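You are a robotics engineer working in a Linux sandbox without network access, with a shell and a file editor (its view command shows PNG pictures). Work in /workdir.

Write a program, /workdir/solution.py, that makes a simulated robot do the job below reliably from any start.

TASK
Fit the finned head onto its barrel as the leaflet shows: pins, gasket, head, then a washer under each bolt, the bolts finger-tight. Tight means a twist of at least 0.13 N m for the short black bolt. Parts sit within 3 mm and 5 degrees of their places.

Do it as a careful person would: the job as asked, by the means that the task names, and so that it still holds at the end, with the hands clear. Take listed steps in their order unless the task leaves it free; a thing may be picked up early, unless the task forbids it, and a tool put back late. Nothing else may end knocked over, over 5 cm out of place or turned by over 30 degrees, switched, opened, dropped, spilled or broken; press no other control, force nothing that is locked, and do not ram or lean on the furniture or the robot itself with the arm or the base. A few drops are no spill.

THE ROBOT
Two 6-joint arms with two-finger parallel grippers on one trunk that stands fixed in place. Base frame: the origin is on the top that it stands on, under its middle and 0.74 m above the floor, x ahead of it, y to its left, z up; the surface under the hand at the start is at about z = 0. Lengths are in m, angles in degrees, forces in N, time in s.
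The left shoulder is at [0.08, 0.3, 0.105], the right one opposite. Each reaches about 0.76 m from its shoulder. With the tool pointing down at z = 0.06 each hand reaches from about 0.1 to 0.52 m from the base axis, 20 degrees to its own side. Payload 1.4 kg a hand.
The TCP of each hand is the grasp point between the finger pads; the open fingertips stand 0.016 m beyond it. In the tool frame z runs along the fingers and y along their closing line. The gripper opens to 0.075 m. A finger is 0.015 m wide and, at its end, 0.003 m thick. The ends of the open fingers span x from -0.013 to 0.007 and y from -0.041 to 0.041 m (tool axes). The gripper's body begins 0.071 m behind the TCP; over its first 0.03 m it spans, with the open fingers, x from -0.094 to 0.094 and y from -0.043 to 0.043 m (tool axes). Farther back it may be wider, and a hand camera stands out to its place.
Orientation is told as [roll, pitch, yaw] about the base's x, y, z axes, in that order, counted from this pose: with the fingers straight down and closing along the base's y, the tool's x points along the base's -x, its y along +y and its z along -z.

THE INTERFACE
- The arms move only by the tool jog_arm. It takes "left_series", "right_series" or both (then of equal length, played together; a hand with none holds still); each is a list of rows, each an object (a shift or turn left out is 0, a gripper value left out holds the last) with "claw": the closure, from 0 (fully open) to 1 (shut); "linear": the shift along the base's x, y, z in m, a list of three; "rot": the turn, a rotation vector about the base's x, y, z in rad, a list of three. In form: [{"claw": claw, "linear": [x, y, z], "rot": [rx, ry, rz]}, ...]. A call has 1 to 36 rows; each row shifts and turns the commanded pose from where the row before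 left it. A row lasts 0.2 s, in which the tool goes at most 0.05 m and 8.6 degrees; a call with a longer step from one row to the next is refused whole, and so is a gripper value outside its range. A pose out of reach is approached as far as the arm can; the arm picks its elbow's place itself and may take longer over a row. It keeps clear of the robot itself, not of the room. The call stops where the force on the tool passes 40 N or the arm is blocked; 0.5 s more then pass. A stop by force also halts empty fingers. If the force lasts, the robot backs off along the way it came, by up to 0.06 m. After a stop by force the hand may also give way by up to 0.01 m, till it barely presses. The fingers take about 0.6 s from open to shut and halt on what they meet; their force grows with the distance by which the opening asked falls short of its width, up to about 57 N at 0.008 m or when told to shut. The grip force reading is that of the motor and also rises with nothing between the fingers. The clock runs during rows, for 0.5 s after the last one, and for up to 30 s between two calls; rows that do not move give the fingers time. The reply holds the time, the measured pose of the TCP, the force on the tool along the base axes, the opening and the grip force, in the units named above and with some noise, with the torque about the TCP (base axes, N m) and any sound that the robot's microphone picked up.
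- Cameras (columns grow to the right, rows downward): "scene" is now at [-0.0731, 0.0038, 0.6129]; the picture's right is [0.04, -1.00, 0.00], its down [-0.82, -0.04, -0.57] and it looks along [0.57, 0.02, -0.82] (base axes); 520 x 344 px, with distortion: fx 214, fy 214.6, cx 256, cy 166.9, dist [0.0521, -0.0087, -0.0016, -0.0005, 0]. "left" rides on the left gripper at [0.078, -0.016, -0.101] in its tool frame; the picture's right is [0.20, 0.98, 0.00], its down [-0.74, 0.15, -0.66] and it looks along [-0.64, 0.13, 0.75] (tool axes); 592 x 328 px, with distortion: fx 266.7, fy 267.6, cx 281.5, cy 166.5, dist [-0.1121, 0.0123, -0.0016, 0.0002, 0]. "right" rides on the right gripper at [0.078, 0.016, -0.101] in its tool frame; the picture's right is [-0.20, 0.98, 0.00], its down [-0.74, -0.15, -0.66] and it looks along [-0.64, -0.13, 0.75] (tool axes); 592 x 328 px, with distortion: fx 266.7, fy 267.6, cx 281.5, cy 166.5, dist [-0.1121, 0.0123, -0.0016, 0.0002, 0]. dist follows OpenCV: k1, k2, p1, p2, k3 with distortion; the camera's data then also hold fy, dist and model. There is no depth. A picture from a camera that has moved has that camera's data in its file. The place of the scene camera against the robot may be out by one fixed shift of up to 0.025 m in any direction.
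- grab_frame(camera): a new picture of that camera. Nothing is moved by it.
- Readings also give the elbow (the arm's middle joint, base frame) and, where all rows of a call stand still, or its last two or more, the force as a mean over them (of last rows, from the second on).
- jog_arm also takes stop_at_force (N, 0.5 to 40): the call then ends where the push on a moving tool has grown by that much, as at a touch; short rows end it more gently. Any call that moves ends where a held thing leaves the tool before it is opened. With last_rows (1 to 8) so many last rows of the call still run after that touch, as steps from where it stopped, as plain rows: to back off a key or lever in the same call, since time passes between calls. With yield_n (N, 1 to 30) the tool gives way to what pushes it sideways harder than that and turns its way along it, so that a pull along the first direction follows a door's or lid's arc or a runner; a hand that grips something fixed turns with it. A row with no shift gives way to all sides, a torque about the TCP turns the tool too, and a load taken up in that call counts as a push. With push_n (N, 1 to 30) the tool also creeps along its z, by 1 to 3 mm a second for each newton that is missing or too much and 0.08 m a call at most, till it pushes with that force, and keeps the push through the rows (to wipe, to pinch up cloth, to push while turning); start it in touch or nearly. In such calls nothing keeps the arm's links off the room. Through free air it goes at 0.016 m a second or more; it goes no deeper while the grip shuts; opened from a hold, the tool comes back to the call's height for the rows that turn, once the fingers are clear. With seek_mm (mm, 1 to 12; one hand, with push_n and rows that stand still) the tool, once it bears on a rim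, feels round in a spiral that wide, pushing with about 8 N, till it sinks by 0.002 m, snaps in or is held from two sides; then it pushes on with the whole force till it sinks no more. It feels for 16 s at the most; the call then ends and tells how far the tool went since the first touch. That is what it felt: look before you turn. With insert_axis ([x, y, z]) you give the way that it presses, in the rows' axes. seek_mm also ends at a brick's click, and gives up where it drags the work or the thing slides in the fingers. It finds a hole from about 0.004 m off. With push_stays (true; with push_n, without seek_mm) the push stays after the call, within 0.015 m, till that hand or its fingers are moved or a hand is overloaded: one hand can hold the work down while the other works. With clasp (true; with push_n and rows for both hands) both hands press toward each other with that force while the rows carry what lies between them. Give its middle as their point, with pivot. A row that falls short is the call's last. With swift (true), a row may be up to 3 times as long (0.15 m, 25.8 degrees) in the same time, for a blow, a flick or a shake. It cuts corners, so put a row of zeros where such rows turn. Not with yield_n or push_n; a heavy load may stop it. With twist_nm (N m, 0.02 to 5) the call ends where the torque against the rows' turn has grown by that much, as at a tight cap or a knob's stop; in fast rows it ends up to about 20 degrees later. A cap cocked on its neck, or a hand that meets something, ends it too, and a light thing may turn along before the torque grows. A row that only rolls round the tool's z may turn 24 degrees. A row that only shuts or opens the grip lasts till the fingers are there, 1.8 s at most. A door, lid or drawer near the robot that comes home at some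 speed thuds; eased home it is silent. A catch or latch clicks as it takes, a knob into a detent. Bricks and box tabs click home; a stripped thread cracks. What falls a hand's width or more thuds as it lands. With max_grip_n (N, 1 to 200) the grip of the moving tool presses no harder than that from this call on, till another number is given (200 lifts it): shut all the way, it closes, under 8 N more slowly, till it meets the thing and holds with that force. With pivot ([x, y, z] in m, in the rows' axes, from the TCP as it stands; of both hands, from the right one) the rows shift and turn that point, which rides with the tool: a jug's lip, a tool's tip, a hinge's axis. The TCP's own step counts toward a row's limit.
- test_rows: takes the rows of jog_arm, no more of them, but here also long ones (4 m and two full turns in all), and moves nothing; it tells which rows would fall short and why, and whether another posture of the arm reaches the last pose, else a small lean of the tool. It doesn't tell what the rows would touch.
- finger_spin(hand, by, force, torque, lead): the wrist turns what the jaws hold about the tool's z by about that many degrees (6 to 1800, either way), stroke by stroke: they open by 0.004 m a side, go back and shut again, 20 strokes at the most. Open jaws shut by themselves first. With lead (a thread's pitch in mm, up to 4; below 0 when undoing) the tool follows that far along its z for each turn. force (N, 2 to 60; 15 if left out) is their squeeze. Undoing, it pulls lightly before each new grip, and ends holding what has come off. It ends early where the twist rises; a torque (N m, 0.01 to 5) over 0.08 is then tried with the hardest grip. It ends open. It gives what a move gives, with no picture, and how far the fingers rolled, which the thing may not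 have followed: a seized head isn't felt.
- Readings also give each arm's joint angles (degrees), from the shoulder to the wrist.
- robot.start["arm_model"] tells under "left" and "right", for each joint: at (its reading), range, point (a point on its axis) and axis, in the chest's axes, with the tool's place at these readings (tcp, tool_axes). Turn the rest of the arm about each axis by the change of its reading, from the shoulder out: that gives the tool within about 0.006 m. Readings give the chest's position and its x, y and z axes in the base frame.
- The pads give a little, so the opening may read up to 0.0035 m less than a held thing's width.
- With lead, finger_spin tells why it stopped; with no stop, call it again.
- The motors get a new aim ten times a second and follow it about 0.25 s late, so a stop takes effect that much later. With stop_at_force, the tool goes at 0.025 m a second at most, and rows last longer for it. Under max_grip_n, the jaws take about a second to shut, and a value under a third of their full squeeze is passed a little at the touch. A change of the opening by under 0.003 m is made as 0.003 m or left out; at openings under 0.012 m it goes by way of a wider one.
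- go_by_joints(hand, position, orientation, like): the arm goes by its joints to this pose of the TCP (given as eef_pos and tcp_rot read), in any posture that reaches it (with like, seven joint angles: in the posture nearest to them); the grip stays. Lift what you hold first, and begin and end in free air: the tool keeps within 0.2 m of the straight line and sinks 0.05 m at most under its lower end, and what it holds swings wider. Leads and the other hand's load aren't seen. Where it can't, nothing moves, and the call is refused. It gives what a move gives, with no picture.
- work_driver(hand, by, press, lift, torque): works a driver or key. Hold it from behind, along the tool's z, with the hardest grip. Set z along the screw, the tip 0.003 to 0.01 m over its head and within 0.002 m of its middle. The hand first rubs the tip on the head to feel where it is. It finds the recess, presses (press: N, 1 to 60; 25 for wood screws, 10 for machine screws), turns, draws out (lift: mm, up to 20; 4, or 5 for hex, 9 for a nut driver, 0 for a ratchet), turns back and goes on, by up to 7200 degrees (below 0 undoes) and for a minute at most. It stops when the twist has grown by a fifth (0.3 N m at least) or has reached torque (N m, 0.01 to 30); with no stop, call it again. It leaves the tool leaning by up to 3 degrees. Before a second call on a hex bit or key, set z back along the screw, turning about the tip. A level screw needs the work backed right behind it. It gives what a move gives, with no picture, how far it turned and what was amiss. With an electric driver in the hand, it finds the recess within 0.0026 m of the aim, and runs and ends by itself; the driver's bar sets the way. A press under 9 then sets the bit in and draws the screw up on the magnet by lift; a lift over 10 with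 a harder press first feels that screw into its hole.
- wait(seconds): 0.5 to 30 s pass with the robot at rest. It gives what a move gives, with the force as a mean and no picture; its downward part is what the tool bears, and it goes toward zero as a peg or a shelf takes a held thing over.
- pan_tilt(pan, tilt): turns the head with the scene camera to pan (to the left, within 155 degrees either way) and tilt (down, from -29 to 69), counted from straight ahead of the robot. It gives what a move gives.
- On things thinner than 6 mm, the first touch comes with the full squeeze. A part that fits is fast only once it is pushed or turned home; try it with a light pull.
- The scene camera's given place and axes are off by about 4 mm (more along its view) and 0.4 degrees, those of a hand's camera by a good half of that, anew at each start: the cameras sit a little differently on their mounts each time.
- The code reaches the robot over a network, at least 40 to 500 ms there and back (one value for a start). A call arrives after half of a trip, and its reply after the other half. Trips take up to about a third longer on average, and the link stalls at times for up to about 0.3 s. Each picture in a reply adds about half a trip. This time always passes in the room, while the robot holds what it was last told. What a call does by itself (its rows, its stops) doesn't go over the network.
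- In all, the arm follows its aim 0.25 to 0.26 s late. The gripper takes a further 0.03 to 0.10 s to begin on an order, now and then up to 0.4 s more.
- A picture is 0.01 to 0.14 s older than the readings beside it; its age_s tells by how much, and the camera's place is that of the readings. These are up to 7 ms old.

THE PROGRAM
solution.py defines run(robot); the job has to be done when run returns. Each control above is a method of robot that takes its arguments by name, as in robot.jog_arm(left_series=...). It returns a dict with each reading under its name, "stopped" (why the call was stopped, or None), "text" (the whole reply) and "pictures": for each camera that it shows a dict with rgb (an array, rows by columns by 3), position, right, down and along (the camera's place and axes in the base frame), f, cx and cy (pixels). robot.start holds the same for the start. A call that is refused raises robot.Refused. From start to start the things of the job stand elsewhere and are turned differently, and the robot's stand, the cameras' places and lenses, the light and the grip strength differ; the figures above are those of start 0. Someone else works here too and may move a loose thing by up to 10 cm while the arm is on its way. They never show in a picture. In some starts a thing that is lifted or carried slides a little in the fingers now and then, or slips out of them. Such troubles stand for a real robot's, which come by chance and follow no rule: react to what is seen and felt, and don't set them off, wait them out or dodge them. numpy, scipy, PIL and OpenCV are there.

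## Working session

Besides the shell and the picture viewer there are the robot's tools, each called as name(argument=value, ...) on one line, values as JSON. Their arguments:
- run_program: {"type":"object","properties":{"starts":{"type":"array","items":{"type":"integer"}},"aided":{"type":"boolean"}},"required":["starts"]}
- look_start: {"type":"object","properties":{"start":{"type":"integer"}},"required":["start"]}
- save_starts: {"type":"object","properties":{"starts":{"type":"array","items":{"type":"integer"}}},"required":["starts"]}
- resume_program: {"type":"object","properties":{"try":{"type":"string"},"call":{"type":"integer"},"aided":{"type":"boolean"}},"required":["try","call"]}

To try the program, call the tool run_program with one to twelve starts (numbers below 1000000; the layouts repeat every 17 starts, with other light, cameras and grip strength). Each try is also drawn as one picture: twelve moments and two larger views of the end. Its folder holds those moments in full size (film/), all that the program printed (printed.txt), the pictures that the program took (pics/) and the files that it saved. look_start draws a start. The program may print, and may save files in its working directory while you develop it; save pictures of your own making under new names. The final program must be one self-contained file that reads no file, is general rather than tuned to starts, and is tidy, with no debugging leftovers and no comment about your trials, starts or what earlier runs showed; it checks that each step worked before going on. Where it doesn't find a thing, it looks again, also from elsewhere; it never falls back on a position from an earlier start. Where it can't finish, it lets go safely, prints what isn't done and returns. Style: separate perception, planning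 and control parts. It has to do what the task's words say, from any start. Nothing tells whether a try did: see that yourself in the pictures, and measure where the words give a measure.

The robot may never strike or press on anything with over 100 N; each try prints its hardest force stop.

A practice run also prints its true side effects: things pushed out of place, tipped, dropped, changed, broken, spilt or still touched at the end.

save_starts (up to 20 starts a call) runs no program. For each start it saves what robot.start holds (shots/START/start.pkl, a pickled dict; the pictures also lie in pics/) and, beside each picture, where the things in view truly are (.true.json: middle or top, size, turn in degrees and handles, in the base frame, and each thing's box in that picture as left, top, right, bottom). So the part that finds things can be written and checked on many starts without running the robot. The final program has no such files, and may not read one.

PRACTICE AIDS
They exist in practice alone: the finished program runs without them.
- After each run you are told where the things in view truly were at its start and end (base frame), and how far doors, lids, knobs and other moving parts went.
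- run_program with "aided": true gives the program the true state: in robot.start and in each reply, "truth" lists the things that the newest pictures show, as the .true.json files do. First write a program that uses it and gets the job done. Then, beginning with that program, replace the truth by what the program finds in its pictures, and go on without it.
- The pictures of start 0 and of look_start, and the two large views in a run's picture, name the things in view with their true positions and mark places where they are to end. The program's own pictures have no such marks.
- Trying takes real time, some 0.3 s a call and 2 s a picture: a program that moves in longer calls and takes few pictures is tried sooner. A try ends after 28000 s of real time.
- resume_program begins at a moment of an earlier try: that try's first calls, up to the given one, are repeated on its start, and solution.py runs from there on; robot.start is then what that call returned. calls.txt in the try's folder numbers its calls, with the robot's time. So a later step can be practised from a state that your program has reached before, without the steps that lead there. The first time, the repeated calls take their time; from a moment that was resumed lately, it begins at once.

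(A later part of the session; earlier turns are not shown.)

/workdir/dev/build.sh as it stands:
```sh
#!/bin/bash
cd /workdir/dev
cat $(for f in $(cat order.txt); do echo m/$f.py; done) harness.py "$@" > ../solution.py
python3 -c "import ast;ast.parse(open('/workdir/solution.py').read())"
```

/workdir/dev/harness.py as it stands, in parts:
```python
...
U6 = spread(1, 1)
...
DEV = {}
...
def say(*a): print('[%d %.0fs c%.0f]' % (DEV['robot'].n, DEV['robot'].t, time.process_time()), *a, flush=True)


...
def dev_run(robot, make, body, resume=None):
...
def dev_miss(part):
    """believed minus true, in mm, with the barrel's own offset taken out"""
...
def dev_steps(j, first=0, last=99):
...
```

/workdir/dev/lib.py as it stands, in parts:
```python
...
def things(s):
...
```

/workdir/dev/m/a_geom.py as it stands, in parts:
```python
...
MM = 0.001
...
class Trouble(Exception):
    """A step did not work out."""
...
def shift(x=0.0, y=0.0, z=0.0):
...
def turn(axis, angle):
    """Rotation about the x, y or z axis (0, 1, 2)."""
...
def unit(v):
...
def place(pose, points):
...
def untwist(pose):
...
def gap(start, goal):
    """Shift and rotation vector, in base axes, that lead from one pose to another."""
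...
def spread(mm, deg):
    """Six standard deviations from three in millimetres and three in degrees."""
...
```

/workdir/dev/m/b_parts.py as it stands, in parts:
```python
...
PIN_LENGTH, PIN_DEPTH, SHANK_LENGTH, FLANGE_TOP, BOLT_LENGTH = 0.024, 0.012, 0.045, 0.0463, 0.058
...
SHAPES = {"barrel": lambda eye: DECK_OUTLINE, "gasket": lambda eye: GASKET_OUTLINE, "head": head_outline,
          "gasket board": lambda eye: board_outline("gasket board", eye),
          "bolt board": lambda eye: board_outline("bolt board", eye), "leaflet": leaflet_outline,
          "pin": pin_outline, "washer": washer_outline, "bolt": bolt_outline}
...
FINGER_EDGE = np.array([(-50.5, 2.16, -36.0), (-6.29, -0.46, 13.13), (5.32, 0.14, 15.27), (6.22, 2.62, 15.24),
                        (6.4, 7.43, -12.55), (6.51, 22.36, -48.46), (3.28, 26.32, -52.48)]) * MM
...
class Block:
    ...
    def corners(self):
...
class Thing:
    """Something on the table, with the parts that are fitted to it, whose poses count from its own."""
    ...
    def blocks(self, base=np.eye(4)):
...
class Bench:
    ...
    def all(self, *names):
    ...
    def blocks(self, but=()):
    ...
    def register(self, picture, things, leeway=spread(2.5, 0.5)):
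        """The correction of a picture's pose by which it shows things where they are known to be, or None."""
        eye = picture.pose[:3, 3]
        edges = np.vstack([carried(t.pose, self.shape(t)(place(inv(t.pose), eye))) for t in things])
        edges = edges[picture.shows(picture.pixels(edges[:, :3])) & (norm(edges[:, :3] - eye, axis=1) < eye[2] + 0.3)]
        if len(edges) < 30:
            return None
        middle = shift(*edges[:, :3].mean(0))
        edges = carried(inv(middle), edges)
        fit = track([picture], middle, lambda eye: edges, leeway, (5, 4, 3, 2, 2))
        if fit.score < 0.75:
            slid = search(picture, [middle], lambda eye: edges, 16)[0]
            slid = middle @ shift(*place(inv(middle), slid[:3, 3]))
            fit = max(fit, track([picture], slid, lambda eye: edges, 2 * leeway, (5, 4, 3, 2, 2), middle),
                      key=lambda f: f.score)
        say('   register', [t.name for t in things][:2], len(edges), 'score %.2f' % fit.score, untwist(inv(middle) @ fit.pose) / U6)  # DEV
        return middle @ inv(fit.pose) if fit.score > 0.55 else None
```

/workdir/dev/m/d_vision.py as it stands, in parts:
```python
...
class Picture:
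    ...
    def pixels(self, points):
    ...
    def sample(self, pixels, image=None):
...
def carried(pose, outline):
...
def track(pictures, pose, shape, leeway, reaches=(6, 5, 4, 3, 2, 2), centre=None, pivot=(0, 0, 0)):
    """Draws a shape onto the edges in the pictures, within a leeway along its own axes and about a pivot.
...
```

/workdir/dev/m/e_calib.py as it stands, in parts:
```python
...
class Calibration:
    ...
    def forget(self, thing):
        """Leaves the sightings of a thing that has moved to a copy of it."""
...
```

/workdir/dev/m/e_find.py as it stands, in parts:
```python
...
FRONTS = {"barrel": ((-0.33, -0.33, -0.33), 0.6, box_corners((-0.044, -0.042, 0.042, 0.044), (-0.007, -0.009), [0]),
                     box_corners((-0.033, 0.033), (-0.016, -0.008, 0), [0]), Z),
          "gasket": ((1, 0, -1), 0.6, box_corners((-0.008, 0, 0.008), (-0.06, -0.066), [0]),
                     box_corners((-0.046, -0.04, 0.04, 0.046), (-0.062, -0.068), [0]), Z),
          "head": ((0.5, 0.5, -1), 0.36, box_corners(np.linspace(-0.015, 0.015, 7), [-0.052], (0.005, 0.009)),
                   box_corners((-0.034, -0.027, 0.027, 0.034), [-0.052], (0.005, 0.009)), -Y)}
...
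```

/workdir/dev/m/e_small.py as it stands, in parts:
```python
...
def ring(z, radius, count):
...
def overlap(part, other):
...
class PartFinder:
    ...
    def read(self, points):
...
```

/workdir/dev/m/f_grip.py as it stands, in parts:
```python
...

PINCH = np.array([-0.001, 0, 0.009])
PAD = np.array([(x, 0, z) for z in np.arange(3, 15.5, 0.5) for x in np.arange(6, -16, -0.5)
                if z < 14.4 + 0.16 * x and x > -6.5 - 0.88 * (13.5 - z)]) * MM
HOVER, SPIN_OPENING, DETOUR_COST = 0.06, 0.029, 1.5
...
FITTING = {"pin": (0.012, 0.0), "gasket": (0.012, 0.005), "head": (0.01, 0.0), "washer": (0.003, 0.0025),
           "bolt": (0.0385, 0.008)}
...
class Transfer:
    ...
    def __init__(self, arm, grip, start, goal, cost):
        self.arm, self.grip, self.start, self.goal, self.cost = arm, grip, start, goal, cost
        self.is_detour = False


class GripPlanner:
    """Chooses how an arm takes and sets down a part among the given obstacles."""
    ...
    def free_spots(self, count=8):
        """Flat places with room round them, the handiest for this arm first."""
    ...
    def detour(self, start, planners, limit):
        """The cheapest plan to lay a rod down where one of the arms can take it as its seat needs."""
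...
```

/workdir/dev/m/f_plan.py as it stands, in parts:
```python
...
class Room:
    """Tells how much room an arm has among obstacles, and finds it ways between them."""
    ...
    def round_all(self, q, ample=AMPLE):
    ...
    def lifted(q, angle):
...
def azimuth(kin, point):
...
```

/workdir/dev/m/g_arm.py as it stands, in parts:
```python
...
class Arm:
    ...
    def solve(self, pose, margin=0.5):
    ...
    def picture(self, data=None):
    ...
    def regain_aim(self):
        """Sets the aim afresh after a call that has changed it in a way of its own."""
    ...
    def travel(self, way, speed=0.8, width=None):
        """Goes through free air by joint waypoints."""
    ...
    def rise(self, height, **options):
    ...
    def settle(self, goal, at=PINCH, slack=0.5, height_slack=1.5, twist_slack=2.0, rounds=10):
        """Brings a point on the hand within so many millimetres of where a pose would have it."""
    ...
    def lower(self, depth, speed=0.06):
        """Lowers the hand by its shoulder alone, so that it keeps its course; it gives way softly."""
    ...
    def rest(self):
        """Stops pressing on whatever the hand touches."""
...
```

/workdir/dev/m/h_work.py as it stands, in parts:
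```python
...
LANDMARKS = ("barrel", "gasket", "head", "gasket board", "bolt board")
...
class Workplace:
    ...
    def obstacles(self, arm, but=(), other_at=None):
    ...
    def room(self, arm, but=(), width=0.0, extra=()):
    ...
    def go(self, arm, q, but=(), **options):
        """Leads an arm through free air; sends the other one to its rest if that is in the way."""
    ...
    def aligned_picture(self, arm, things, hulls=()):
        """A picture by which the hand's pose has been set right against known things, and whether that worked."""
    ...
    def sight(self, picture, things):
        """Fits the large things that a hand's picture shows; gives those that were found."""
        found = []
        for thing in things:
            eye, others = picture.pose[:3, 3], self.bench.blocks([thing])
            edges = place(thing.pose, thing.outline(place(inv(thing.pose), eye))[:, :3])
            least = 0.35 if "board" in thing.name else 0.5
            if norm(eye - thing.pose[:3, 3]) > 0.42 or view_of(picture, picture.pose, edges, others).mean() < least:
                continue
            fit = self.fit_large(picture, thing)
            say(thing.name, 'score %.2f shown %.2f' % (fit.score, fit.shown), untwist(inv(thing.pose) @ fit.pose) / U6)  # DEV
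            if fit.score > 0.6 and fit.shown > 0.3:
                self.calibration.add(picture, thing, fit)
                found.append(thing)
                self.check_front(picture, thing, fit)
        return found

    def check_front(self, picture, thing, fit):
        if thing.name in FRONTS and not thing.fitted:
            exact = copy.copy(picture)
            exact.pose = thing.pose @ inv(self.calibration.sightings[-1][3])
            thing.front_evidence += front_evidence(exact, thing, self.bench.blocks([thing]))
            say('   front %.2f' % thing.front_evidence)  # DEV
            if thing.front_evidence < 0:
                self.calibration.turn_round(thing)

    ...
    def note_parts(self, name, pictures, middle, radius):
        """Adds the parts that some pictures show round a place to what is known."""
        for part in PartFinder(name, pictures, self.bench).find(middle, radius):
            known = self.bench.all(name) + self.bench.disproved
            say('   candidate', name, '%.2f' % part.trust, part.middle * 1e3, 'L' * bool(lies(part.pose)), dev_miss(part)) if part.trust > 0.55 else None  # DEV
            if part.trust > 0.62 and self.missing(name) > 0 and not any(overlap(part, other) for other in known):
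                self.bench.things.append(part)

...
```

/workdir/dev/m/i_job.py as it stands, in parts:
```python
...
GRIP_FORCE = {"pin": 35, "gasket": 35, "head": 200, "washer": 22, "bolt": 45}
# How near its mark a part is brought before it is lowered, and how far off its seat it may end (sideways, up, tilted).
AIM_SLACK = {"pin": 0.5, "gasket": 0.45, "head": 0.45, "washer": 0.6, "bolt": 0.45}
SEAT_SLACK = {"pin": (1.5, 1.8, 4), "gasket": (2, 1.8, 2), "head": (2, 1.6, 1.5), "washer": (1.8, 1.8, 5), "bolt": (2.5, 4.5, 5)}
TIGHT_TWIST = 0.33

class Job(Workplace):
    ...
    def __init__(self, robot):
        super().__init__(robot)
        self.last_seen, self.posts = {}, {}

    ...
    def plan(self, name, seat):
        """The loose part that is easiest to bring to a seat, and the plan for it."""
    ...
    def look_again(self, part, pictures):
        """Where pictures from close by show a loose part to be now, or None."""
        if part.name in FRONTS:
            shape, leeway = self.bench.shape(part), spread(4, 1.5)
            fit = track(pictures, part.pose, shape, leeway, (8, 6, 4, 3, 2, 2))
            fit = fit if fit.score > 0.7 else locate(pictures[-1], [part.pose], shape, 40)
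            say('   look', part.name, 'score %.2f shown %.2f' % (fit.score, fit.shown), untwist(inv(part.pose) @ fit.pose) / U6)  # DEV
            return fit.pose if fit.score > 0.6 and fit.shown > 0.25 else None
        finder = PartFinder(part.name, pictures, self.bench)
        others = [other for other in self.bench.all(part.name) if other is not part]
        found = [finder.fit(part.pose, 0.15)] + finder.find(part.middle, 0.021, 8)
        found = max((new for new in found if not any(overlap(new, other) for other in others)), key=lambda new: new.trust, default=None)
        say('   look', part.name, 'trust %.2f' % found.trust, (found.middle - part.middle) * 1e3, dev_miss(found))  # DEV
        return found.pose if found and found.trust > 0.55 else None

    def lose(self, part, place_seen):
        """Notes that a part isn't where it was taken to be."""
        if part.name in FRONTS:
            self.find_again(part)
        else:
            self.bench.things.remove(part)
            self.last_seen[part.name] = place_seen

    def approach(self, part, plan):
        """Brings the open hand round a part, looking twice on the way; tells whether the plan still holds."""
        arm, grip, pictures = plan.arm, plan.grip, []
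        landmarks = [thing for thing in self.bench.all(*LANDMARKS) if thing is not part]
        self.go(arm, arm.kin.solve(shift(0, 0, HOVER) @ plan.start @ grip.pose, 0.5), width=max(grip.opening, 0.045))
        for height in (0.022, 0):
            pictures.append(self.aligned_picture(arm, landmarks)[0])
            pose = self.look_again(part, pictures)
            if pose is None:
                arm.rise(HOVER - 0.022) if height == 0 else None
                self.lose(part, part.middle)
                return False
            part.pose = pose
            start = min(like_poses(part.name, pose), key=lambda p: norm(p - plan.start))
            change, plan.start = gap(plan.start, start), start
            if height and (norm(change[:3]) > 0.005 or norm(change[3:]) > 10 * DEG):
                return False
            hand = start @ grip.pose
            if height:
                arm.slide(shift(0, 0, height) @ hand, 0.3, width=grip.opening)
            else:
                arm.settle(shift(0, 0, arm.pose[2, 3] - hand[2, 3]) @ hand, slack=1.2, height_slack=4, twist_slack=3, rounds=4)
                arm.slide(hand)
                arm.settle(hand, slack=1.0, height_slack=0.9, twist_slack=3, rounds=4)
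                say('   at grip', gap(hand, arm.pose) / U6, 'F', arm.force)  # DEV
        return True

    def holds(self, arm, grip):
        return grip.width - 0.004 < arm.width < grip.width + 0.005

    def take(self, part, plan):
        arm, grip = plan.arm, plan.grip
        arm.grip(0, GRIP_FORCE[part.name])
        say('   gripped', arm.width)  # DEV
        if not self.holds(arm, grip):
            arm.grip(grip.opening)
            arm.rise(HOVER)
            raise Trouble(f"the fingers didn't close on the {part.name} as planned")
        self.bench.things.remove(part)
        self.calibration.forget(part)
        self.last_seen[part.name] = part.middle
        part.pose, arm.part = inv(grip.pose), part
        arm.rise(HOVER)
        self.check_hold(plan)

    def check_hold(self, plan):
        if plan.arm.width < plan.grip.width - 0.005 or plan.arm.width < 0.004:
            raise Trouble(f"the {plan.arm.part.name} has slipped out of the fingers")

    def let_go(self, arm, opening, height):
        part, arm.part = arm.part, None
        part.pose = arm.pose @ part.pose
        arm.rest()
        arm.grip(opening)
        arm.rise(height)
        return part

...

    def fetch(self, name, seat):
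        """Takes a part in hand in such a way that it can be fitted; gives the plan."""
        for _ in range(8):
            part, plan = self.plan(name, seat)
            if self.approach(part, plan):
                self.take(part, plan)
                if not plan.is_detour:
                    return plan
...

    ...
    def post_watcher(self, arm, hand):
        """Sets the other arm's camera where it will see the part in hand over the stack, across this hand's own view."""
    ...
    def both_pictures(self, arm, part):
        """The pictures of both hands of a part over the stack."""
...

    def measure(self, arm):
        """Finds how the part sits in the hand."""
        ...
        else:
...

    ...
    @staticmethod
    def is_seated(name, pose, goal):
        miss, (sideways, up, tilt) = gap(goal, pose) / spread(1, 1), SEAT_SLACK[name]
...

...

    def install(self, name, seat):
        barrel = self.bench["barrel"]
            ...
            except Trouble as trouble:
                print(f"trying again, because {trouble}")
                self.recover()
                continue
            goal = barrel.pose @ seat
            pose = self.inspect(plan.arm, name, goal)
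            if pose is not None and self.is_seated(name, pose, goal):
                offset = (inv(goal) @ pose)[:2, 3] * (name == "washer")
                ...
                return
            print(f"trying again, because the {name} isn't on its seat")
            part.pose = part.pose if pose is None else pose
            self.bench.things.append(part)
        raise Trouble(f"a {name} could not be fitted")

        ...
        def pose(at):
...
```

View /workdir/v/a.png

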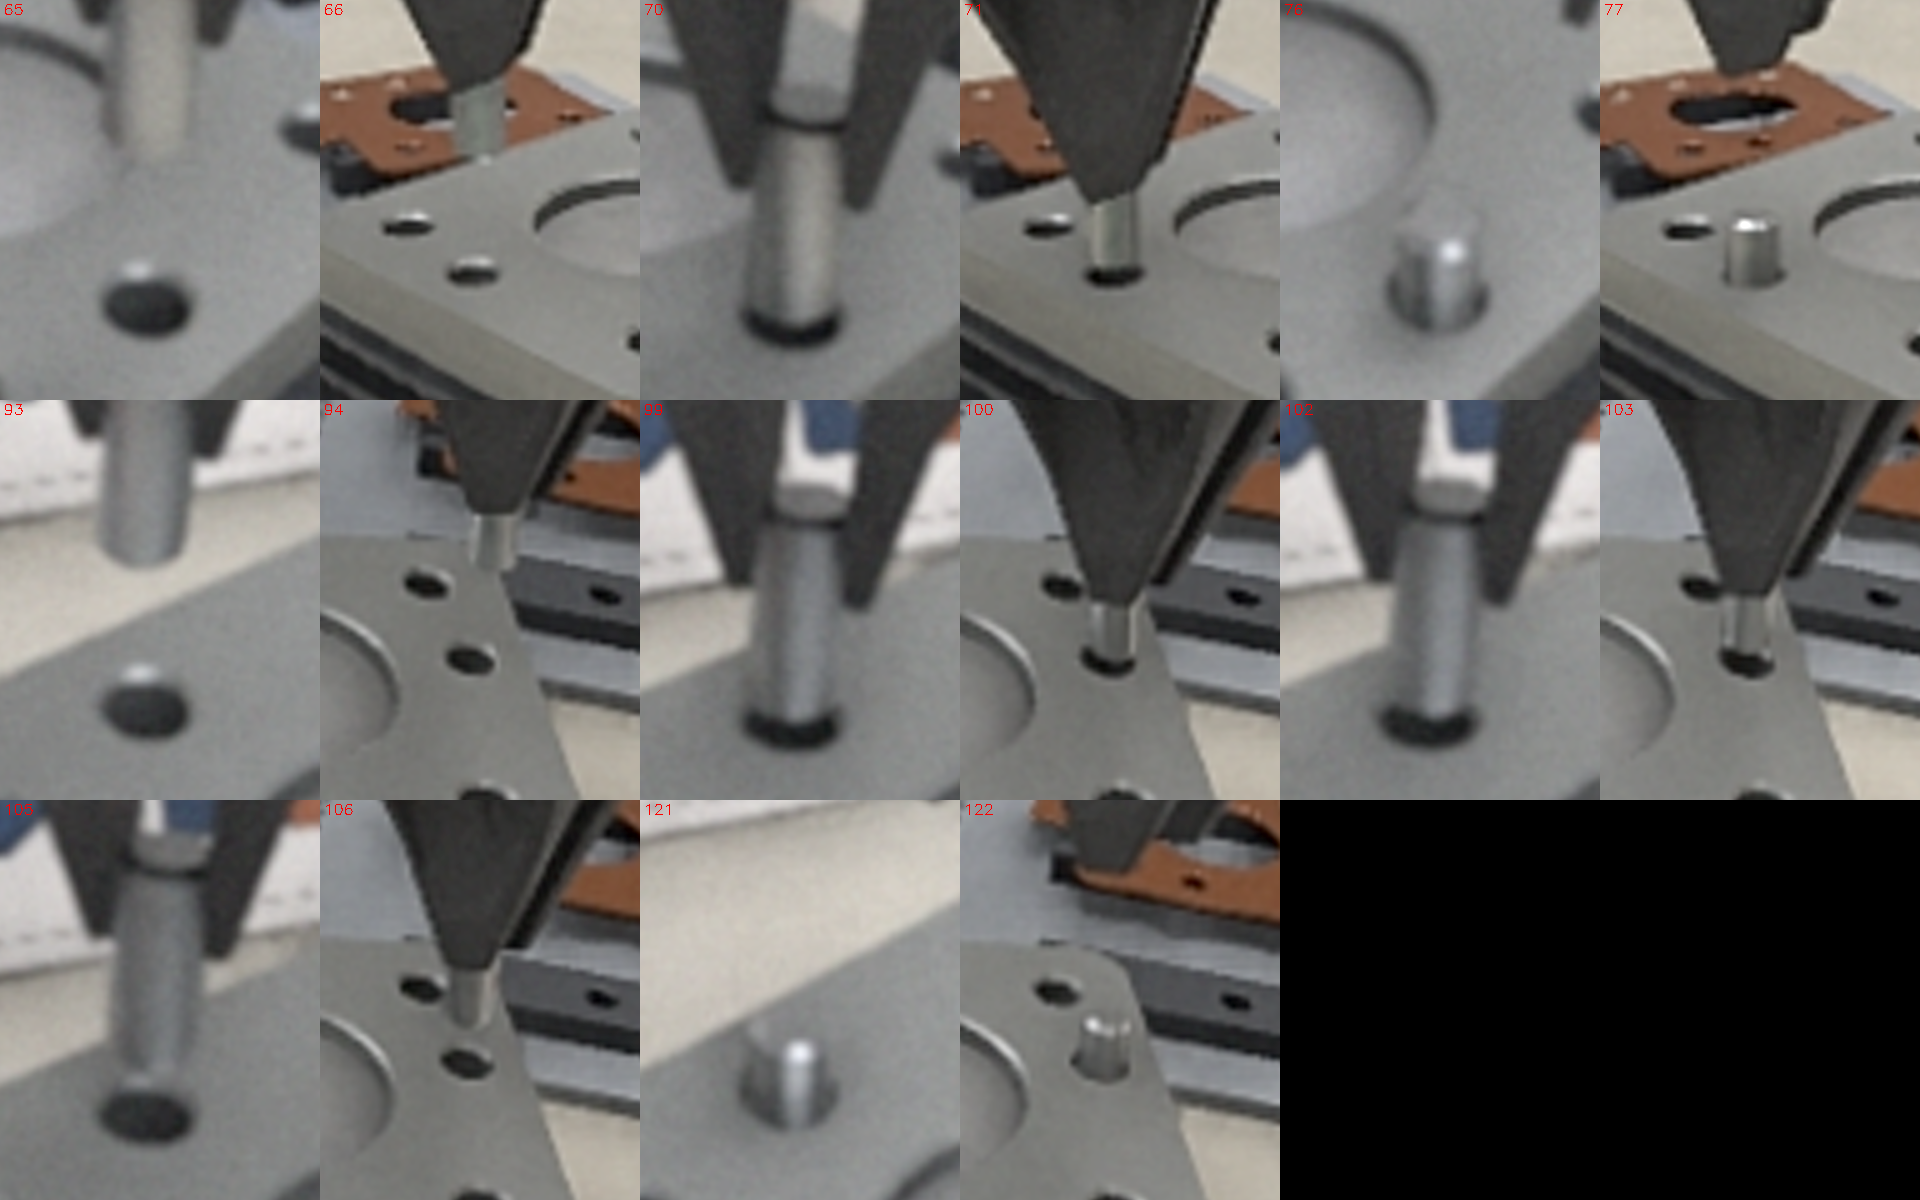

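```bash
cd /workdir/dev; sed -n '/^def track/,/^def edge_misses/p' m/d_vision.py; cat m/e_find.py m/e_calib.py; cat m/a_geom.py | sed -n 1,200p
```

```text
def track(pictures, pose, shape, leeway, reaches=(6, 5, 4, 3, 2, 2), centre=None, pivot=(0, 0, 0)):
    """Draws a shape onto the edges in the pictures, within a leeway along its own axes and about a pivot.

    A shape is a function that gives the outline seen from a point in the thing's own frame.
    """
    centre = pose if centre is None else centre
    stiff = adjoint(inv(shift(*pivot))) / leeway[:, None]
    firmness = stiff.T @ stiff
    for reach in reaches:
        found = []
        for picture in pictures:
            outline = shape(place(inv(pose), picture.pose[:3, 3]))
            found.append((picture, outline[:, :3], *nearest_edges(picture, inv(picture.pose) @ pose, outline, reach)))
        weight = np.concatenate([f[4] for f in found])
        for _ in range(2):
            misses, slopes = zip(*[edge_misses(f[0], pose, *f[1:4]) for f in found])
            misses, slopes = np.concatenate(misses), np.vstack(slopes)
            weighted = slopes.T * (weight / (1 + (misses / (0.25 * reach)) ** 2))
            step = -np.linalg.solve(weighted @ slopes + firmness,
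                                    weighted @ misses + firmness @ untwist(inv(centre) @ pose))
            pose = pose @ twist(step)
    shown = np.concatenate([f[5] for f in found])
    agree = (weight > 0) & (np.abs(misses + slopes @ step) < 0.8)
    return Fit(pose, agree, shown, weighted @ slopes)


def edge_misses(picture, pose, points, targets, normals):


# ---------------------------------------------------------------- perception: finding the large things

LEVELS = {"barrel": DECK_Z, "gasket": GASKET_Z, "head": BOARD_Z, "gasket board": 0.0, "bolt board": 0.0, "leaflet": 0.0}
PAINTS = {"barrel": ("blue", 0.012), "gasket": ("copper", GASKET_Z), "head": ("red", 0.063)}


def painted(rgb, colour):
    r, g, b = np.moveaxis(rgb + 8.0, -1, 0)
    if colour == "blue":
        return (b > 1.4 * r) & (b > 1.15 * g)
    if colour == "copper":
        return (r > 1.35 * g) & (r > 1.7 * b) & (g > 1.05 * b)
    if colour == "red":
        return (r > 1.5 * g) & (g < 1.25 * b)
    return (r > 1.5 * b) & (g > 1.35 * b) & (r < 1.65 * g) & (r > 0.98 * g)


def within_reach(points):
    return (points[..., 0] > 0.1) & (points[..., 0] < 0.62) & (np.abs(points[..., 1]) < 0.62)


def patches(picture, colour, z, least):
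    """Where patches of a colour would be if they lay at a height, the largest first."""
    mask = (painted(picture.smooth, colour) & ~picture.hidden).astype(np.uint8)
    contours, _ = cv2.findContours(cv2.dilate(mask, np.ones((3, 3))), cv2.RETR_EXTERNAL, cv2.CHAIN_APPROX_SIMPLE)
    found = []
    for contour in contours:
        rim = picture.on_level(cv2.convexHull(contour)[:, 0], z)
        middle, size, _ = cv2.minAreaRect(rim[:, :2].astype(np.float32))
        if min(size) > least and within_reach(np.array(middle)):
            found.append((min(size), np.r_[middle, z]))
    return [point for _, point in sorted(found, key=lambda f: -f[0])]


def find_large(picture, name):
    """Looks for a large thing all over the table in a picture from afar; gives its rough pose or None."""
    if name in PAINTS:
        spots = patches(picture, *PAINTS[name], 0.012 if name == "head" else 0.05)[:3]
        yaws, reach = np.arange(0, 180, 6), 14
    else:
        xs, ys = np.arange(0.24, 0.5, 0.08), np.arange(-0.44, 0.45, 0.08)
        spots = box_corners(xs + 0.25, ys[3:-3], [0]) if name == "leaflet" else box_corners(xs, ys, [0])
        yaws, reach = np.arange(-114, -65, 4), 20
    poses = [upright(x, y, LEVELS[name], yaw) for x, y, _ in spots for yaw in yaws]
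    fit = poses and locate_level(picture, poses, SHAPES[name], reach, spread(20, (0.4, 0.4, 6)), 8)
    return fit.pose if fit and fit.score * fit.shown > 0.55 else None


# What marks a thing's front: the mix of log colours that is high on the mark, by how much,
# spots on the mark, plain spots beside it, and the way that they face.
FRONTS = {"barrel": ((-0.33, -0.33, -0.33), 0.6, box_corners((-0.044, -0.042, 0.042, 0.044), (-0.007, -0.009), [0]),
                     box_corners((-0.033, 0.033), (-0.016, -0.008, 0), [0]), Z),
          "gasket": ((1, 0, -1), 0.6, box_corners((-0.008, 0, 0.008), (-0.06, -0.066), [0]),
                     box_corners((-0.046, -0.04, 0.04, 0.046), (-0.062, -0.068), [0]), Z),
          "head": ((0.5, 0.5, -1), 0.36, box_corners(np.linspace(-0.015, 0.015, 7), [-0.052], (0.005, 0.009)),
                   box_corners((-0.034, -0.027, 0.027, 0.034), [-0.052], (0.005, 0.009)), -Y)}


def front_view(lens, camera, pose, name, blocks):
    """How well a camera would see the mark of a thing's front at a pose, from 0 to 1."""
    _, _, mark, plain, facing = FRONTS[name]
    shares = [view_of(lens, camera, place(pose, spots), blocks).mean() for spots in (mark, plain)]
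    square = unit(camera[:3, 3] - place(pose, mark.mean(0))) @ pose[:3, :3] @ facing
    return np.clip((square - 0.2) / 0.25, 0, 1) * np.clip(2 * shares[0] - 0.8, 0, 1) * (shares[1] > 0.4)


def front_evidence(picture, thing, blocks):
    """Above zero where a picture shows the thing's front to be where it is taken to be, else below."""
    mix, contrast, *spots, _ = FRONTS[thing.name]
    evidence = 0.0
    for sign, pose in ((1, thing.pose), (-1, thing.pose @ turn(2, 180))):
        view = front_view(picture, picture.pose, pose, thing.name, blocks)
        if view > 0:
            shown = [p[view_of(picture, picture.pose, p, blocks)] for p in (place(pose, s) for s in spots)]
            mark, plain = (np.median(np.log(picture.sample(picture.pixels(p))[0].clip(0) + 8) @ mix) for p in shown)
            evidence += sign * view * np.clip((mark - plain) / contrast * 2.5 - 1.25, -1, 1)
    return evidence


# ---------------------------------------------------------------- perception: calibration

CORNERS = box_corners((-0.05, 0.05), (-0.05, 0.05), [0])


class Calibration:
    """Fits the flaws of both arms and the places of large, level things to all sightings at once."""
    FREE = [0, 1, 2, 5]

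    def __init__(self, arms):
        self.arms = arms
        self.sightings, self.landmarks, self.mount_fits = [], [], []
        self.covariance = np.diag(np.tile(FLAW_SPREAD, len(arms)) ** 2)

    def see_fingers(self, kin, picture, width):
        """Finds how the camera sits on the hand from the outline of its fingers."""
        pose, hidden = picture.pose, picture.hidden
        picture.pose, picture.hidden = np.eye(4), np.zeros_like(hidden)
        outline = finger_outline(width)
        fit = track([picture], inv(kin.mount), lambda eye: outline, spread(3, 0.12), (12, 10, 8, 6, 4, 3, 2, 2),
                    inv(kin.nominal_mount))
        picture.pose, picture.hidden = pose, hidden
        if fit.score > 0.6:
            self.mount_fits.append((kin, untwist(inv(fit.pose @ kin.nominal_mount))))
            self.adjust()
        return fit.score > 0.6

    def count(self, kin=None, thing=None):
        return sum(kin in (None, s[0]) and thing in (None, s[2]) for s in self.sightings)

    def add(self, picture, thing, fit):
        """Takes in a sighting. One that doesn't agree with the earlier ones means that the thing has been moved."""
        noise = inv(fit.information + np.eye(6)) * 0.5 + np.diag(spread(0.35, 0.08) ** 2)
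        sighting = [picture.kin, picture.q, thing, inv(picture.pose) @ fit.pose, np.linalg.cholesky(inv(noise)).T]
        if thing in self.landmarks:
            rows, misses = self.equations(*sighting)
            surprise = misses @ np.linalg.solve(rows @ self.covariance @ rows.T + np.eye(6), misses)
            if surprise > 80 and np.abs(place(fit.pose, CORNERS) - place(thing.pose, CORNERS)).max() > 0.006:
                self.forget(thing)
                thing.pose = thing.first_pose = upright(*fit.pose[:2, 3], thing.pose[2, 3], yaw_of(fit.pose))
        self.sightings.append(sighting)
        self.adjust()
        picture.pose = picture.kin.true(picture.q) @ picture.kin.mount

    def forget(self, thing):
        """Leaves the sightings of a thing that has moved to a copy of it."""
        old = copy.copy(thing)
        self.landmarks = [old if t is thing else t for t in self.landmarks]
        for sighting in self.sightings:
            sighting[2] = old if sighting[2] is thing else sighting[2]

    def turn_round(self, thing):
        half = turn(2, 180)
        thing.pose, thing.first_pose = thing.pose @ half, thing.first_pose @ half
        thing.front_evidence *= -1
        for sighting in self.sightings:
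            if sighting[2] is thing:
                sighting[3:] = sighting[3] @ half, sighting[4] @ adjoint(half)
        self.adjust(1)

    def columns(self, kin):
        first = self.arms.index(kin) * len(FLAWS)
        return slice(first, first + len(FLAWS))

    @staticmethod
    def sensitivity(kin, q, pose):
        """The camera's pose, and how each flaw moves what it sees of a thing, in that thing's frame."""
        frames = kin.true_links(q)
        frames[-1] = frames[-1] @ kin.mount
        local = inv(pose)
        adjoints = np.array([adjoint(local @ f) for f in frames])
        return frames[-1], -adjoints[FLAW_LINK, :, FLAW_AXIS].T

    def equations(self, kin, q, thing, seen, whiten):
        flaw_count = len(self.arms) * len(FLAWS)
        rows = np.zeros((6, flaw_count + 4 * len(self.landmarks)))
        camera, rows[:, self.columns(kin)] = self.sensitivity(kin, q, thing.pose)
        rows[self.FREE, flaw_count + 4 * self.landmarks.index(thing) + np.arange(4)] = 1
        return whiten @ rows, whiten @ untwist(inv(camera @ seen) @ thing.pose)

    def adjust(self, rounds=2):
        landmarks = self.landmarks = list(dict.fromkeys(s[2] for s in self.sightings))
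        flaw_count = len(self.arms) * len(FLAWS)
        for _ in range(rounds):
            leeway = np.concatenate([FLAW_SPREAD] * len(self.arms) + [m.leeway for m in landmarks])
            drift = np.concatenate([kin.flaws - FLAW_MEAN for kin in self.arms]
                                   + [untwist(inv(m.first_pose) @ m.pose)[self.FREE] for m in landmarks])
            normal, slope = np.diag(leeway ** -2), drift * leeway ** -2
            for kin in self.arms:
                fits = [v for k, v in self.mount_fits if k is kin]
                if fits:
                    index = np.arange(len(leeway))[self.columns(kin)][FLAW_LINK == 6]
                    firmness = spread(0.25, 0.1) ** -2
                    normal[index, index] += firmness
                    slope[index] += firmness * (kin.flaws[FLAW_LINK == 6] - np.median(fits, 0))
            for sighting in self.sightings:
                rows, misses = self.equations(*sighting)
                weight = 1 / np.sqrt(1 + misses @ misses / 16)
                normal += weight * rows.T @ rows
                slope += weight * rows.T @ misses
            self.covariance = inv(normal)
            step = -self.covariance @ slope
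            for kin in self.arms:
                kin.set_flaws(kin.flaws + step[self.columns(kin)])
            for landmark, (x, y, z, yaw) in zip(landmarks, step[flaw_count:].reshape(-1, 4)):
                landmark.pose = landmark.pose @ upright(x, y, z, yaw / DEG)

    def gain(self, kin, q, landmark):
        """How much a look at a landmark from these joints would teach."""
        rows = self.sensitivity(kin, q, landmark.pose)[1] / spread(0.6, 0.2)[:, None]
        columns = self.columns(kin)
        known = [self.sensitivity(kin, s[1], s[2].pose)[1] for s in self.sightings if s[0] is kin and s[2] is landmark]
        if known:
            rows[self.FREE] -= (np.mean(known, 0) / spread(0.6, 0.2)[:, None])[self.FREE]
        return np.linalg.slogdet(np.eye(6) + rows @ self.covariance[columns, columns] @ rows.T)[1]
"""Fits the finned head onto its barrel: pins, gasket, head, washers, bolts.

Lengths are in metres and angles in degrees. Poses are 4 x 4 matrices.
"""
import copy
import itertools

import cv2
import numpy as np
from numpy.linalg import inv, norm
from scipy import ndimage
from scipy.spatial import ConvexHull
from scipy.spatial.transform import Rotation

MM = 0.001
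DEG = np.pi / 180
X, Y, Z = np.eye(3)


class Trouble(Exception):
    """A step did not work out."""


# ---------------------------------------------------------------- geometry

def frame(rot=None, pos=(0, 0, 0)):
    pose = np.eye(4)
    if rot is not None:
        pose[:3, :3] = rot
    pose[:3, 3] = pos
    return pose


def shift(x=0.0, y=0.0, z=0.0):
    return frame(None, (x, y, z))


def turn(axis, angle):
    """Rotation about the x, y or z axis (0, 1, 2)."""
    i, j = (axis + 1) % 3, (axis + 2) % 3
    pose = np.eye(4)
    pose[i, i] = pose[j, j] = np.cos(angle * DEG)
    pose[j, i] = np.sin(angle * DEG)
    pose[i, j] = -pose[j, i]
    return pose


def upright(x, y, z, yaw=0.0):
    return shift(x, y, z) @ turn(2, yaw)


def yaw_of(pose):
    return np.arctan2(pose[1, 0], pose[0, 0]) / DEG


def wrap(angle, period=360.0):
    return (angle + period / 2) % period - period / 2


def unit(v):
    return v / np.maximum(norm(v, axis=-1, keepdims=True), 1e-12)


def angle_between(a, b):
    return np.arccos(np.clip(unit(a) @ unit(b), -1, 1)) / DEG


def place(pose, points):
    return np.asarray(points) @ pose[:3, :3].T + pose[:3, 3]


def box_corners(xs, ys, zs):
    return np.array(list(itertools.product(xs, ys, zs)), float)


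def twist(v):
    """Pose from a shift and a rotation vector."""
    return frame(cv2.Rodrigues(np.array(v[3:], float))[0], v[:3])


def untwist(pose):
    return np.r_[pose[:3, 3], Rotation.from_matrix(pose[:3, :3]).as_rotvec()]


def adjoint(pose):
    rot = pose[:3, :3]
    out = np.zeros((6, 6))
    out[:3, :3] = out[3:, 3:] = rot
    out[:3, 3:] = np.cross(pose[:3, 3], rot.T).T
    return out


def gap(start, goal):
    """Shift and rotation vector, in base axes, that lead from one pose to another."""
    return np.r_[goal[:3, 3] - start[:3, 3],
                 Rotation.from_matrix(goal[:3, :3] @ start[:3, :3].T).as_rotvec()]


def turned_about(pose, point, rotvec):
    return shift(*point) @ twist(np.r_[0, 0, 0, rotvec]) @ shift(*-np.asarray(point)) @ pose


def aligning(a, b):
    """Rotation vector of the shortest turn from direction a to direction b."""
    return unit(np.cross(a, b)) * angle_between(a, b) * DEG


def spread(mm, deg):
    """Six standard deviations from three in millimetres and three in degrees."""
    return np.r_[np.broadcast_to(mm, 3) * MM, np.broadcast_to(deg, 3) * DEG]
```

```bash
cd /workdir/dev; cat > m/e_held.py <<'E'


# ---------------------------------------------------------------- perception: parts in the hand and on the stack

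PINCH = np.array([-0.001, 0, 0.009])
# How far off its seat a part may be: sideways and up in millimetres, tilted in degrees.
SEAT_SLACK = {"pin": (1.8, 2, 5), "gasket": (2, 1.8, 2), "head": (2, 1.6, 1.5), "washer": (1.8, 1.8, 5), "bolt": (2.5, 4.5, 5)}


def fit_in_hand(pictures, hand, held, shape):
    """Fits a part that was gripped in a certain way; the fit's pose counts from the hand's."""
    def outline(eye):
        return carried(held, shape(place(inv(held), eye)))
    fit = track(pictures, hand, outline, spread((1.2, 0.8, 1.2), (1, 2, 1)), (4, 3, 3, 2, 2), pivot=PINCH)
    fit.pose = inv(hand) @ fit.pose @ held
    return fit


def fit_slipped(pictures, hand, held, shape):
    """Fits a part that may have slid down between the fingers, or swung about them."""
    down = unit(-hand[2, :3] * (1, 0, 1))
    slips = [shift(*PINCH + down * slide) @ turn(1, swing) @ shift(*-PINCH)
             for slide in (-0.003, 0, 0.003, 0.006, 0.009) for swing in (0, -6, 6, -13, 13, -22, 22)]
    return max((fit_in_hand(pictures, hand, slip @ held, shape) for slip in slips), key=lambda fit: fit.support)


def fit_on_stack(pictures, name, goal, sunk, rises):
    """Fits a part at its seat or, if that is plainly better, raised over it; what is sunk in the stack is left out."""
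    def outline(eye):
        edges = SHAPES[name](eye)
        return edges[edges[:, 2] > sunk]
    leeway = spread(1.5, (1, 1, 1 if name in FRONTS else 0.01))
    fits = [track(pictures, shift(0, 0, rise) @ goal, outline, leeway, (4, 3, 2, 2)) for rise in rises]
    return max(fits, key=lambda fit: fit.support + 0.08 * is_seated(name, fit.pose, goal))


def is_seated(name, pose, goal):
    miss, (sideways, up, tilt) = gap(goal, pose) / spread(1, 1), SEAT_SLACK[name]
    return norm(miss[:2]) < sideways and abs(miss[2]) < up and norm(miss[3:5]) < tilt


def hole_darkness(picture, mouth):
    """By what share a small hole in the deck is darker than the deck round it."""
    inside, beside = (picture.sample(picture.pixels(mouth + ring(0, radius, 12)))[0].mean(1) for radius in (0.002, 0.009))
    return 1 - np.median(inside) / np.median(beside)
E
sed -i 's/ e_small / e_small e_held /' order.txt
python3 - <<'E'
import re
s=open('m/f_grip.py').read()
s=s.replace("PINCH = np.array([-0.001, 0, 0.009])\n","")
open('m/f_grip.py','w').write(s)
s=open('m/b_parts.py').read()
s=s.replace("""        say('   register', [t.name for t in things][:2], len(edges), 'score %.2f' % fit.score, untwist(inv(middle) @ fit.pose) / U6)  # DEV
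""","""        (fit.score < 0.66 or norm((middle - fit.pose)[:3, 3]) > 0.003) and say('   register', len(things), len(edges), 'score %.2f' % fit.score, untwist(inv(middle) @ fit.pose) / U6)  # DEV
""")
open('m/b_parts.py','w').write(s)
s=open('m/h_work.py').read()
s=s.replace("""            known = self.bench.all(name) + self.bench.disproved
""","""            part.trust -= 0.1 * sum(overlap(part, other) for other in self.bench.disproved)
""").replace("if part.trust > 0.55 else None  # DEV","if part.trust > 0.6 else None  # DEV").replace("for other in known):","for other in self.bench.all(name)):")
s=s.replace("say(thing.name, 'score","fit.score < 0.7 and say(thing.name, 'score").replace("            say('   front %.2f' % thing.front_evidence)  # DEV\n","")
open('m/h_work.py','w').write(s)

s=open('m/i_job.py').read()
s=s.replace('''# How near its mark a part is brought before it is lowered, and how far off its seat it may end (sideways, up, tilted).
''','''# How many millimetres from its mark a part may be when it is lowered, and where else it is tried if it doesn't go in.
''')
s=re.sub(r'SEAT_SLACK = .*\n','''OTHER_AIMS = np.array([(0, 0), (0, 0), (1.3, 0), (-1.3, 0), (0, 1.3), (0, -1.3)]) * MM
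''',s,1)
s=s.replace("TIGHT_TWIST = 0.33","EMPTY_WIDTH, TIGHT_TWIST = 0.004, 0.33")
s=s.replace("found.trust > 0.55 else None","found.trust > 0.5 else None")
s=s.replace("""            self.bench.things.remove(part)
            self.last_seen[part.name] = place_seen
""","""            self.bench.things.remove(part)
            self.bench.disproved.append(part)
            self.last_seen[part.name] = place_seen
""")
s=s.replace("""                arm.rise(HOVER - 0.022) if height == 0 else None
""","""                self.withdraw(arm)
""")
a=s.index("    def holds(self"); b=s.index("    def let_go(")
s=s[:a]+'''    def take(self, part, plan):
        arm, grip = plan.arm, plan.grip
        arm.grip(0, GRIP_FORCE[part.name])
        say('   gripped', arm.width)  # DEV
        if not grip.width - 0.004 < arm.width < grip.width + 0.005:
            arm.grip(grip.opening)
            raise Trouble(f"the fingers didn't close on the {part.name} as planned")
        self.bench.things.remove(part)
        self.calibration.forget(part)
        self.last_seen[part.name] = part.middle
        offset = place(inv(arm.pose) @ plan.start @ grip.pose, PINCH) - PINCH
        plan.held = part.pose = shift(offset[0], 0, offset[2]) @ inv(grip.pose)
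        arm.part, self.taken_from = part, plan.start
        arm.rise(HOVER)
        self.check_hold(arm)

    @staticmethod
    def check_hold(arm):
        if arm.width < EMPTY_WIDTH:
            raise Trouble(f"the {arm.part.name} has slipped out of the fingers")

'''+s[b:]
s=s.replace("self.check_hold(plan)","self.check_hold(plan.arm)")
s=s.replace("        self.last_seen, self.posts = {}, {}","        self.last_seen, self.posts, self.taken_from = {}, {}, None")
a=s.index("    def measure(self"); b=s.index("    def install(")
s=s[:a]+'''    def measure(self, plan, fit_part=True):
        """Sets the hand's pose right by the stack, and finds how the part sits in the hand."""
        arm, part = plan.arm, plan.arm.part
        self.check_hold(arm)
        pictures = self.both_pictures(arm, Thing(part.name, arm.pose @ part.pose))
        if not fit_part:
            return
        shape, first = self.bench.shape(Thing(part.name, arm.pose @ plan.held)), pictures[:1 if part.name in FRONTS else 2]
        fit = fit_in_hand(first, arm.pose, plan.held, shape)
        if fit.score < 0.6:
            slipped = fit_slipped(first, arm.pose, plan.held, shape)
            say('   slipped?', 'support %.2f -> %.2f' % (fit.support, slipped.support), untwist(inv(plan.held) @ slipped.pose) / U6)  # DEV
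            if slipped.support > fit.support + 0.12:
                fit, plan.held = slipped, slipped.pose
        if part.name in FRONTS:
            if fit.score < 0.5:
                raise Trouble(f"the {part.name} isn't seen in the hand")
            say('   own fit %.2f %.2f' % (fit.score, fit.shown), untwist(inv(plan.held) @ fit.pose) / U6)  # DEV
            plan.held = fit.pose
            fit = track(pictures[1:], arm.pose @ fit.pose, shape, spread(1.5, 0.4), (4, 3, 2, 2))
            fit.pose = inv(arm.pose) @ fit.pose
        part.pose = fit.pose if fit.score > 0.5 else plan.held
        say('   measure', part.name, 'score %.2f shown %.2f' % (fit.score, fit.shown), untwist(inv(plan.held) @ fit.pose) / U6, dev_miss(Thing(part.name, arm.pose @ part.pose)))  # DEV

    def line_up(self, plan, mark):
        """Brings the part to a mark over its seat, by what the cameras see."""
        arm, part = plan.arm, plan.arm.part
        slack = AIM_SLACK[part.name]
        for _ in range(5):
            arm.settle(mark @ inv(part.pose), part.pose[:3, 3], slack, 1.2, 0.45 if part.name in FRONTS else 6)
            self.measure(plan, fit_part=part.name != "pin")
            miss = gap(arm.pose @ part.pose, mark) / spread(1, 1)
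            say('   miss', miss, dev_miss(Thing(part.name, arm.pose @ part.pose)))  # DEV
            if norm(miss[:2]) < slack + 0.15 and abs(miss[2]) < 2 and norm(miss[3:5]) < 2 and (part.name not in FRONTS or abs(miss[5]) < 0.6):
                return

    def fit_in(self, plan):
        """Carries the part in hand to its seat, lowers it in and lets go."""
        arm, part = plan.arm, plan.arm.part
        entry, release = FITTING[part.name]

        def hand(height):
            return shift(0, 0, height) @ plan.goal @ inv(part.pose)

        def height():
            return (arm.pose @ part.pose - plan.goal)[2, 3]
        self.post_watcher(arm, hand(entry + 0.004))
        self.go(arm, arm.kin.solve(hand(entry + 0.022), 0), speed=0.5 if part.name == "head" else 0.7)
        for aside in OTHER_AIMS:
            self.measure(plan)
            arm.slide(hand(entry + 0.0045))
            self.line_up(plan, plan.goal @ shift(*aside, entry + 0.0035))
            arm.lower(height() - max(release, entry - 0.012) + 0.0035 * (part.name != "washer"))
            say('   lowered to %.1f' % (height() * 1e3), 'F', arm.force, (arm.pose @ part.pose - plan.goal)[:2, 3] * 1e3, arm.width)  # DEV
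            if height() < max(release + 0.003, entry - 0.007):
                if part.name == "bolt":
                    arm.rise(release - height())
                return self.let_go(arm, plan.grip.opening, 0.04)
            arm.rise(entry + 0.022 - height())
        raise Trouble(f"the {part.name} doesn't go in")

    def inspect(self, arm, name, goal):
        """The pose of a part near its seat as the cameras see it, or None."""
        pictures = self.both_pictures(arm, Thing(name, goal))[name in FRONTS:]
        entry = FITTING[name][0]
        fit = fit_on_stack(pictures, name, goal, entry + 0.002 if name in ("pin", "bolt") else -1, np.arange(0, entry + 0.002, 0.003))
        say('   inspect', name, 'score %.2f shown %.2f' % (fit.score, fit.shown), gap(goal, fit.pose) / U6, dev_miss(Thing(name, fit.pose)))  # DEV
        if name == "pin":
            darkness = max(hole_darkness(picture, place(goal, PIN_DEPTH * Z)) for picture in pictures)
            say('   darkness %.2f' % darkness)  # DEV
            return None if darkness > 0.4 else fit.pose if fit.score > 0.6 else goal
        return fit.pose if fit.score > 0.5 else None

    # -- mishaps

    def withdraw(self, arm):
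        """Lifts a hand clear of what is round it."""
        arm.regain_aim()
        for _ in range(3):
            if self.room(arm).round_all(arm.q) > 0.012:
                return
            try:
                arm.rise(0.03)
            except Trouble:
                arm.travel([Room.lifted(arm.q, 5)])

    def put_away(self, arm):
        """Sets the part in hand down: a large one where it was taken from, a small one on a free spot."""
        part, hands = arm.part, [self.taken_from @ inv(arm.part.pose)]
        if part.name not in FRONTS:
            hands = []
            for spot, _ in GripPlanner(arm, part.name, None, self.obstacles(arm)).free_spots():
                hand = turn(2, azimuth(arm.kin, spot) - azimuth(arm.kin, arm.pose[:3, 3])) @ arm.pose
                points = np.vstack([*(block.corners() for block in part.blocks(hand)), place(hand, FINGER_EDGE)])
                hands.append(shift(*spot - np.r_[place(hand, PINCH)[:2], points[:, 2].min()]) @ hand)
        hand = next((hand for hand in hands if arm.kin.solve(hand, 2) is not None), None)
        if hand is None:
            raise Trouble(f"there is no place to put the {part.name} down")
        self.bench.things.append(self.set_down(arm, hand, arm.width + 0.012))

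    def recover(self):
        """Frees the hands after a mishap."""
        for arm in self.arms:
            arm.regain_aim()
            if arm.part and arm.width < EMPTY_WIDTH:
                part = self.let_go(arm, 0.02)
                self.withdraw(arm)
                self.bench.things.append(part)
                self.lose(part, (self.last_seen[part.name] + part.middle) / 2)
            self.withdraw(arm)
            if arm.part:
                self.put_away(arm)

'''+s[b:]
a=s.index("    def let_go("); b=s.index("    def fetch(")
s=s[:a]+'''    @staticmethod
    def let_go(arm, opening, height=0.0):
        part, arm.part = arm.part, None
        part.pose = arm.pose @ part.pose
        arm.rest()
        arm.grip(opening)
        if height:
            arm.rise(height)
        return part

    def set_down(self, arm, hand, opening):
        """Carries the part in hand to where it rests when the hand has a certain pose, and lets go of it."""
        self.go(arm, arm.kin.solve(shift(0, 0, HOVER) @ hand, 0))
        self.check_hold(arm)
        self.aligned_picture(arm, self.bench.all(*LANDMARKS), [block.corners() for block in arm.part.blocks(arm.pose)])
        arm.slide(shift(0, 0, 0.006) @ hand)
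        arm.settle(shift(0, 0, 0.006) @ hand, slack=1.5, rounds=3)
        arm.lower(0.009)
        return self.let_go(arm, opening, HOVER)

    def lay_down(self, plan):
        """Lays the part in hand on the free spot of a detour."""
        part = self.set_down(plan.arm, plan.goal @ inv(plan.held), plan.grip.opening)
        part.pose = shift(*(part.middle - Thing(part.name, plan.goal).middle)[:2]) @ plan.goal
        self.bench.things.append(part)

'''+s[b:]
s=s.replace("self.is_seated(","is_seated(")
s=s.replace("""                print(f"trying again, because {trouble}")
""","""                print(f"trying again, because {trouble}")
                DEV.get('strict') and traceback.print_exc(file=sys.stdout); assert not DEV.get('strict')  # DEV
""")
s=s.replace("""            print(f"trying again, because the {name} isn't on its seat")
""","""            print(f"trying again, because the {name} isn't on its seat")
            assert not DEV.get('strict')  # DEV
""")
open('m/i_job.py','w').write(s)
s=open('m/f_grip.py').read()
s=s.replace("        self.is_detour = False\n","        self.is_detour, self.held = False, inv(grip.pose)\n")
open('m/f_grip.py','w').write(s)
E
cat > x12.py <<'E'


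def body(j):
    DEV['strict'] = True; j.taken_from = None
    dev_steps(j, 1, 6)


def run(robot): dev_run(robot, Job, body, '/workdir/runs/027_start0/ck_s1.pkl')
E
./build.sh x12.py; ls ../runs/027_start0 | head -20
```

```text
calls.txt
ck_s0.pkl
ck_s1.pkl
film
film.png
log.pkl
out.txt
pics
printed.txt
solution.py<stdin>:21: DeprecationWarning: 'count' is passed as positional argument
```

resume_program(try="027_start0", call=78, aided=true)

```text
start 0: the program ran to its end; ended at 168 s after 0 calls; force stops 0; side effects: none; picture: runs/028_start0/film.png
truly, at the start (base frame, m): finned cylinder barrel middle [0.321, 0.064, 0.045], turned -163.0 degrees; locating pin middle [0.311, 0.442, 0.012], turned -25.0 degrees; locating pin middle [0.44, 0.215, 0.02], turned 163.0 degrees; copper head gasket middle [0.379, 0.336, 0.023], turned -89.0 degrees; finned cylinder head middle [0.279, -0.151, 0.036], turned 166.0 degrees; thick washer middle [0.313, -0.247, 0.018], turned -90.0 degrees; thick washer middle [0.313, -0.297, 0.018], turned -90.0 degrees; thick washer middle [0.373, -0.247, 0.018], turned -90.0 degrees; thick washer middle [0.373, -0.297, 0.018], turned -90.0 degrees; short black bolt middle [0.443, -0.116, 0.037], turned -90.0 degrees; short black bolt middle [0.443, -0.166, 0.037], turned -90.0 degrees; short black bolt middle [0.425, -0.31, 0.016], turned 56.0 degrees; short black bolt middle [0.54, -0.212, 0.008], turned 44.0 degrees; gasket board middle [0.378, 0.301, 0.011], turned -89.0 degrees; bolt board middle [0.368, -0.191, 0.019], turned -90.0 degrees; leaflet middle [0.609, 0.106, 0.133], turned -89.0 degrees
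truly, at the end (base frame, m): finned cylinder barrel middle [0.321, 0.064, 0.045], turned -163.0 degrees; locating pin middle [0.277, 0.059, 0.09], turned -98.0 degrees; locating pin middle [0.44, 0.215, 0.02], turned 163.0 degrees; copper head gasket middle [0.379, 0.336, 0.023], turned -89.0 degrees; finned cylinder head middle [0.279, -0.151, 0.036], turned 166.0 degrees; thick washer middle [0.313, -0.297, 0.018], turned -90.0 degrees; thick washer middle [0.373, -0.297, 0.018], turned -90.0 degrees; short black bolt middle [0.443, -0.116, 0.037], turned -90.0 degrees; short black bolt middle [0.425, -0.31, 0.016], turned 56.0 degrees; bolt board middle [0.368, -0.191, 0.019], turned -90.0 degrees; gasket board middle [0.378, 0.301, 0.011], turned -89.0 degrees; leaflet middle [0.609, 0.106, 0.133], turned -89.0 degrees
```

```bash
cd /workdir; cut -c1-200 runs/028*/out.txt | tail -20
```

```text
    arm.travel(way, **options)
    ~~~~~~~~~~^^^^^^^^^^^^^^^^
  File "solution.py", line 1628, in travel
    if self.run(aims, [speed] * (len(aims) - 5) + [0.2, 1, 1, 1, 1], width):
       ~~~~~~~~^^^^^^^^^^^^^^^^^^^^^^^^^^^^^^^^^^^^^^^^^^^^^^^^^^^^^^^^^^^^
  File "solution.py", line 1610, in run
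    reply = self.note(self.robot.jog_arm(**{f"{self.side}_series": rows[first:first + 36]}, **options))
                      ~~~~~~~~~~~~~~~~~~^^^^^^^^^^^^^^^^^^^^^^^^^^^^^^^^^^^^^^^^^^^^^^^^^^^^^^^^^^^^^^
  File "solution.py", line 2381, in call
    r = getattr(s.robot, name)(**k)
  File "solution.py", line 2381, in call
    r = getattr(s.robot, name)(**k)
  File "solution.py", line 2381, in call
    r = getattr(s.robot, name)(**k)
  [Previous line repeated 983 more times]
  File "solution.py", line 2379, in call
    for a in s.job.arms: extra[a.side] = (a.q.copy(), a.kin.flaws.copy(), a.width, a.aim.copy())
                                          ^^^
RecursionError: maximum recursion depth exceeded
[1065 0s c1] end; real 0 s
```

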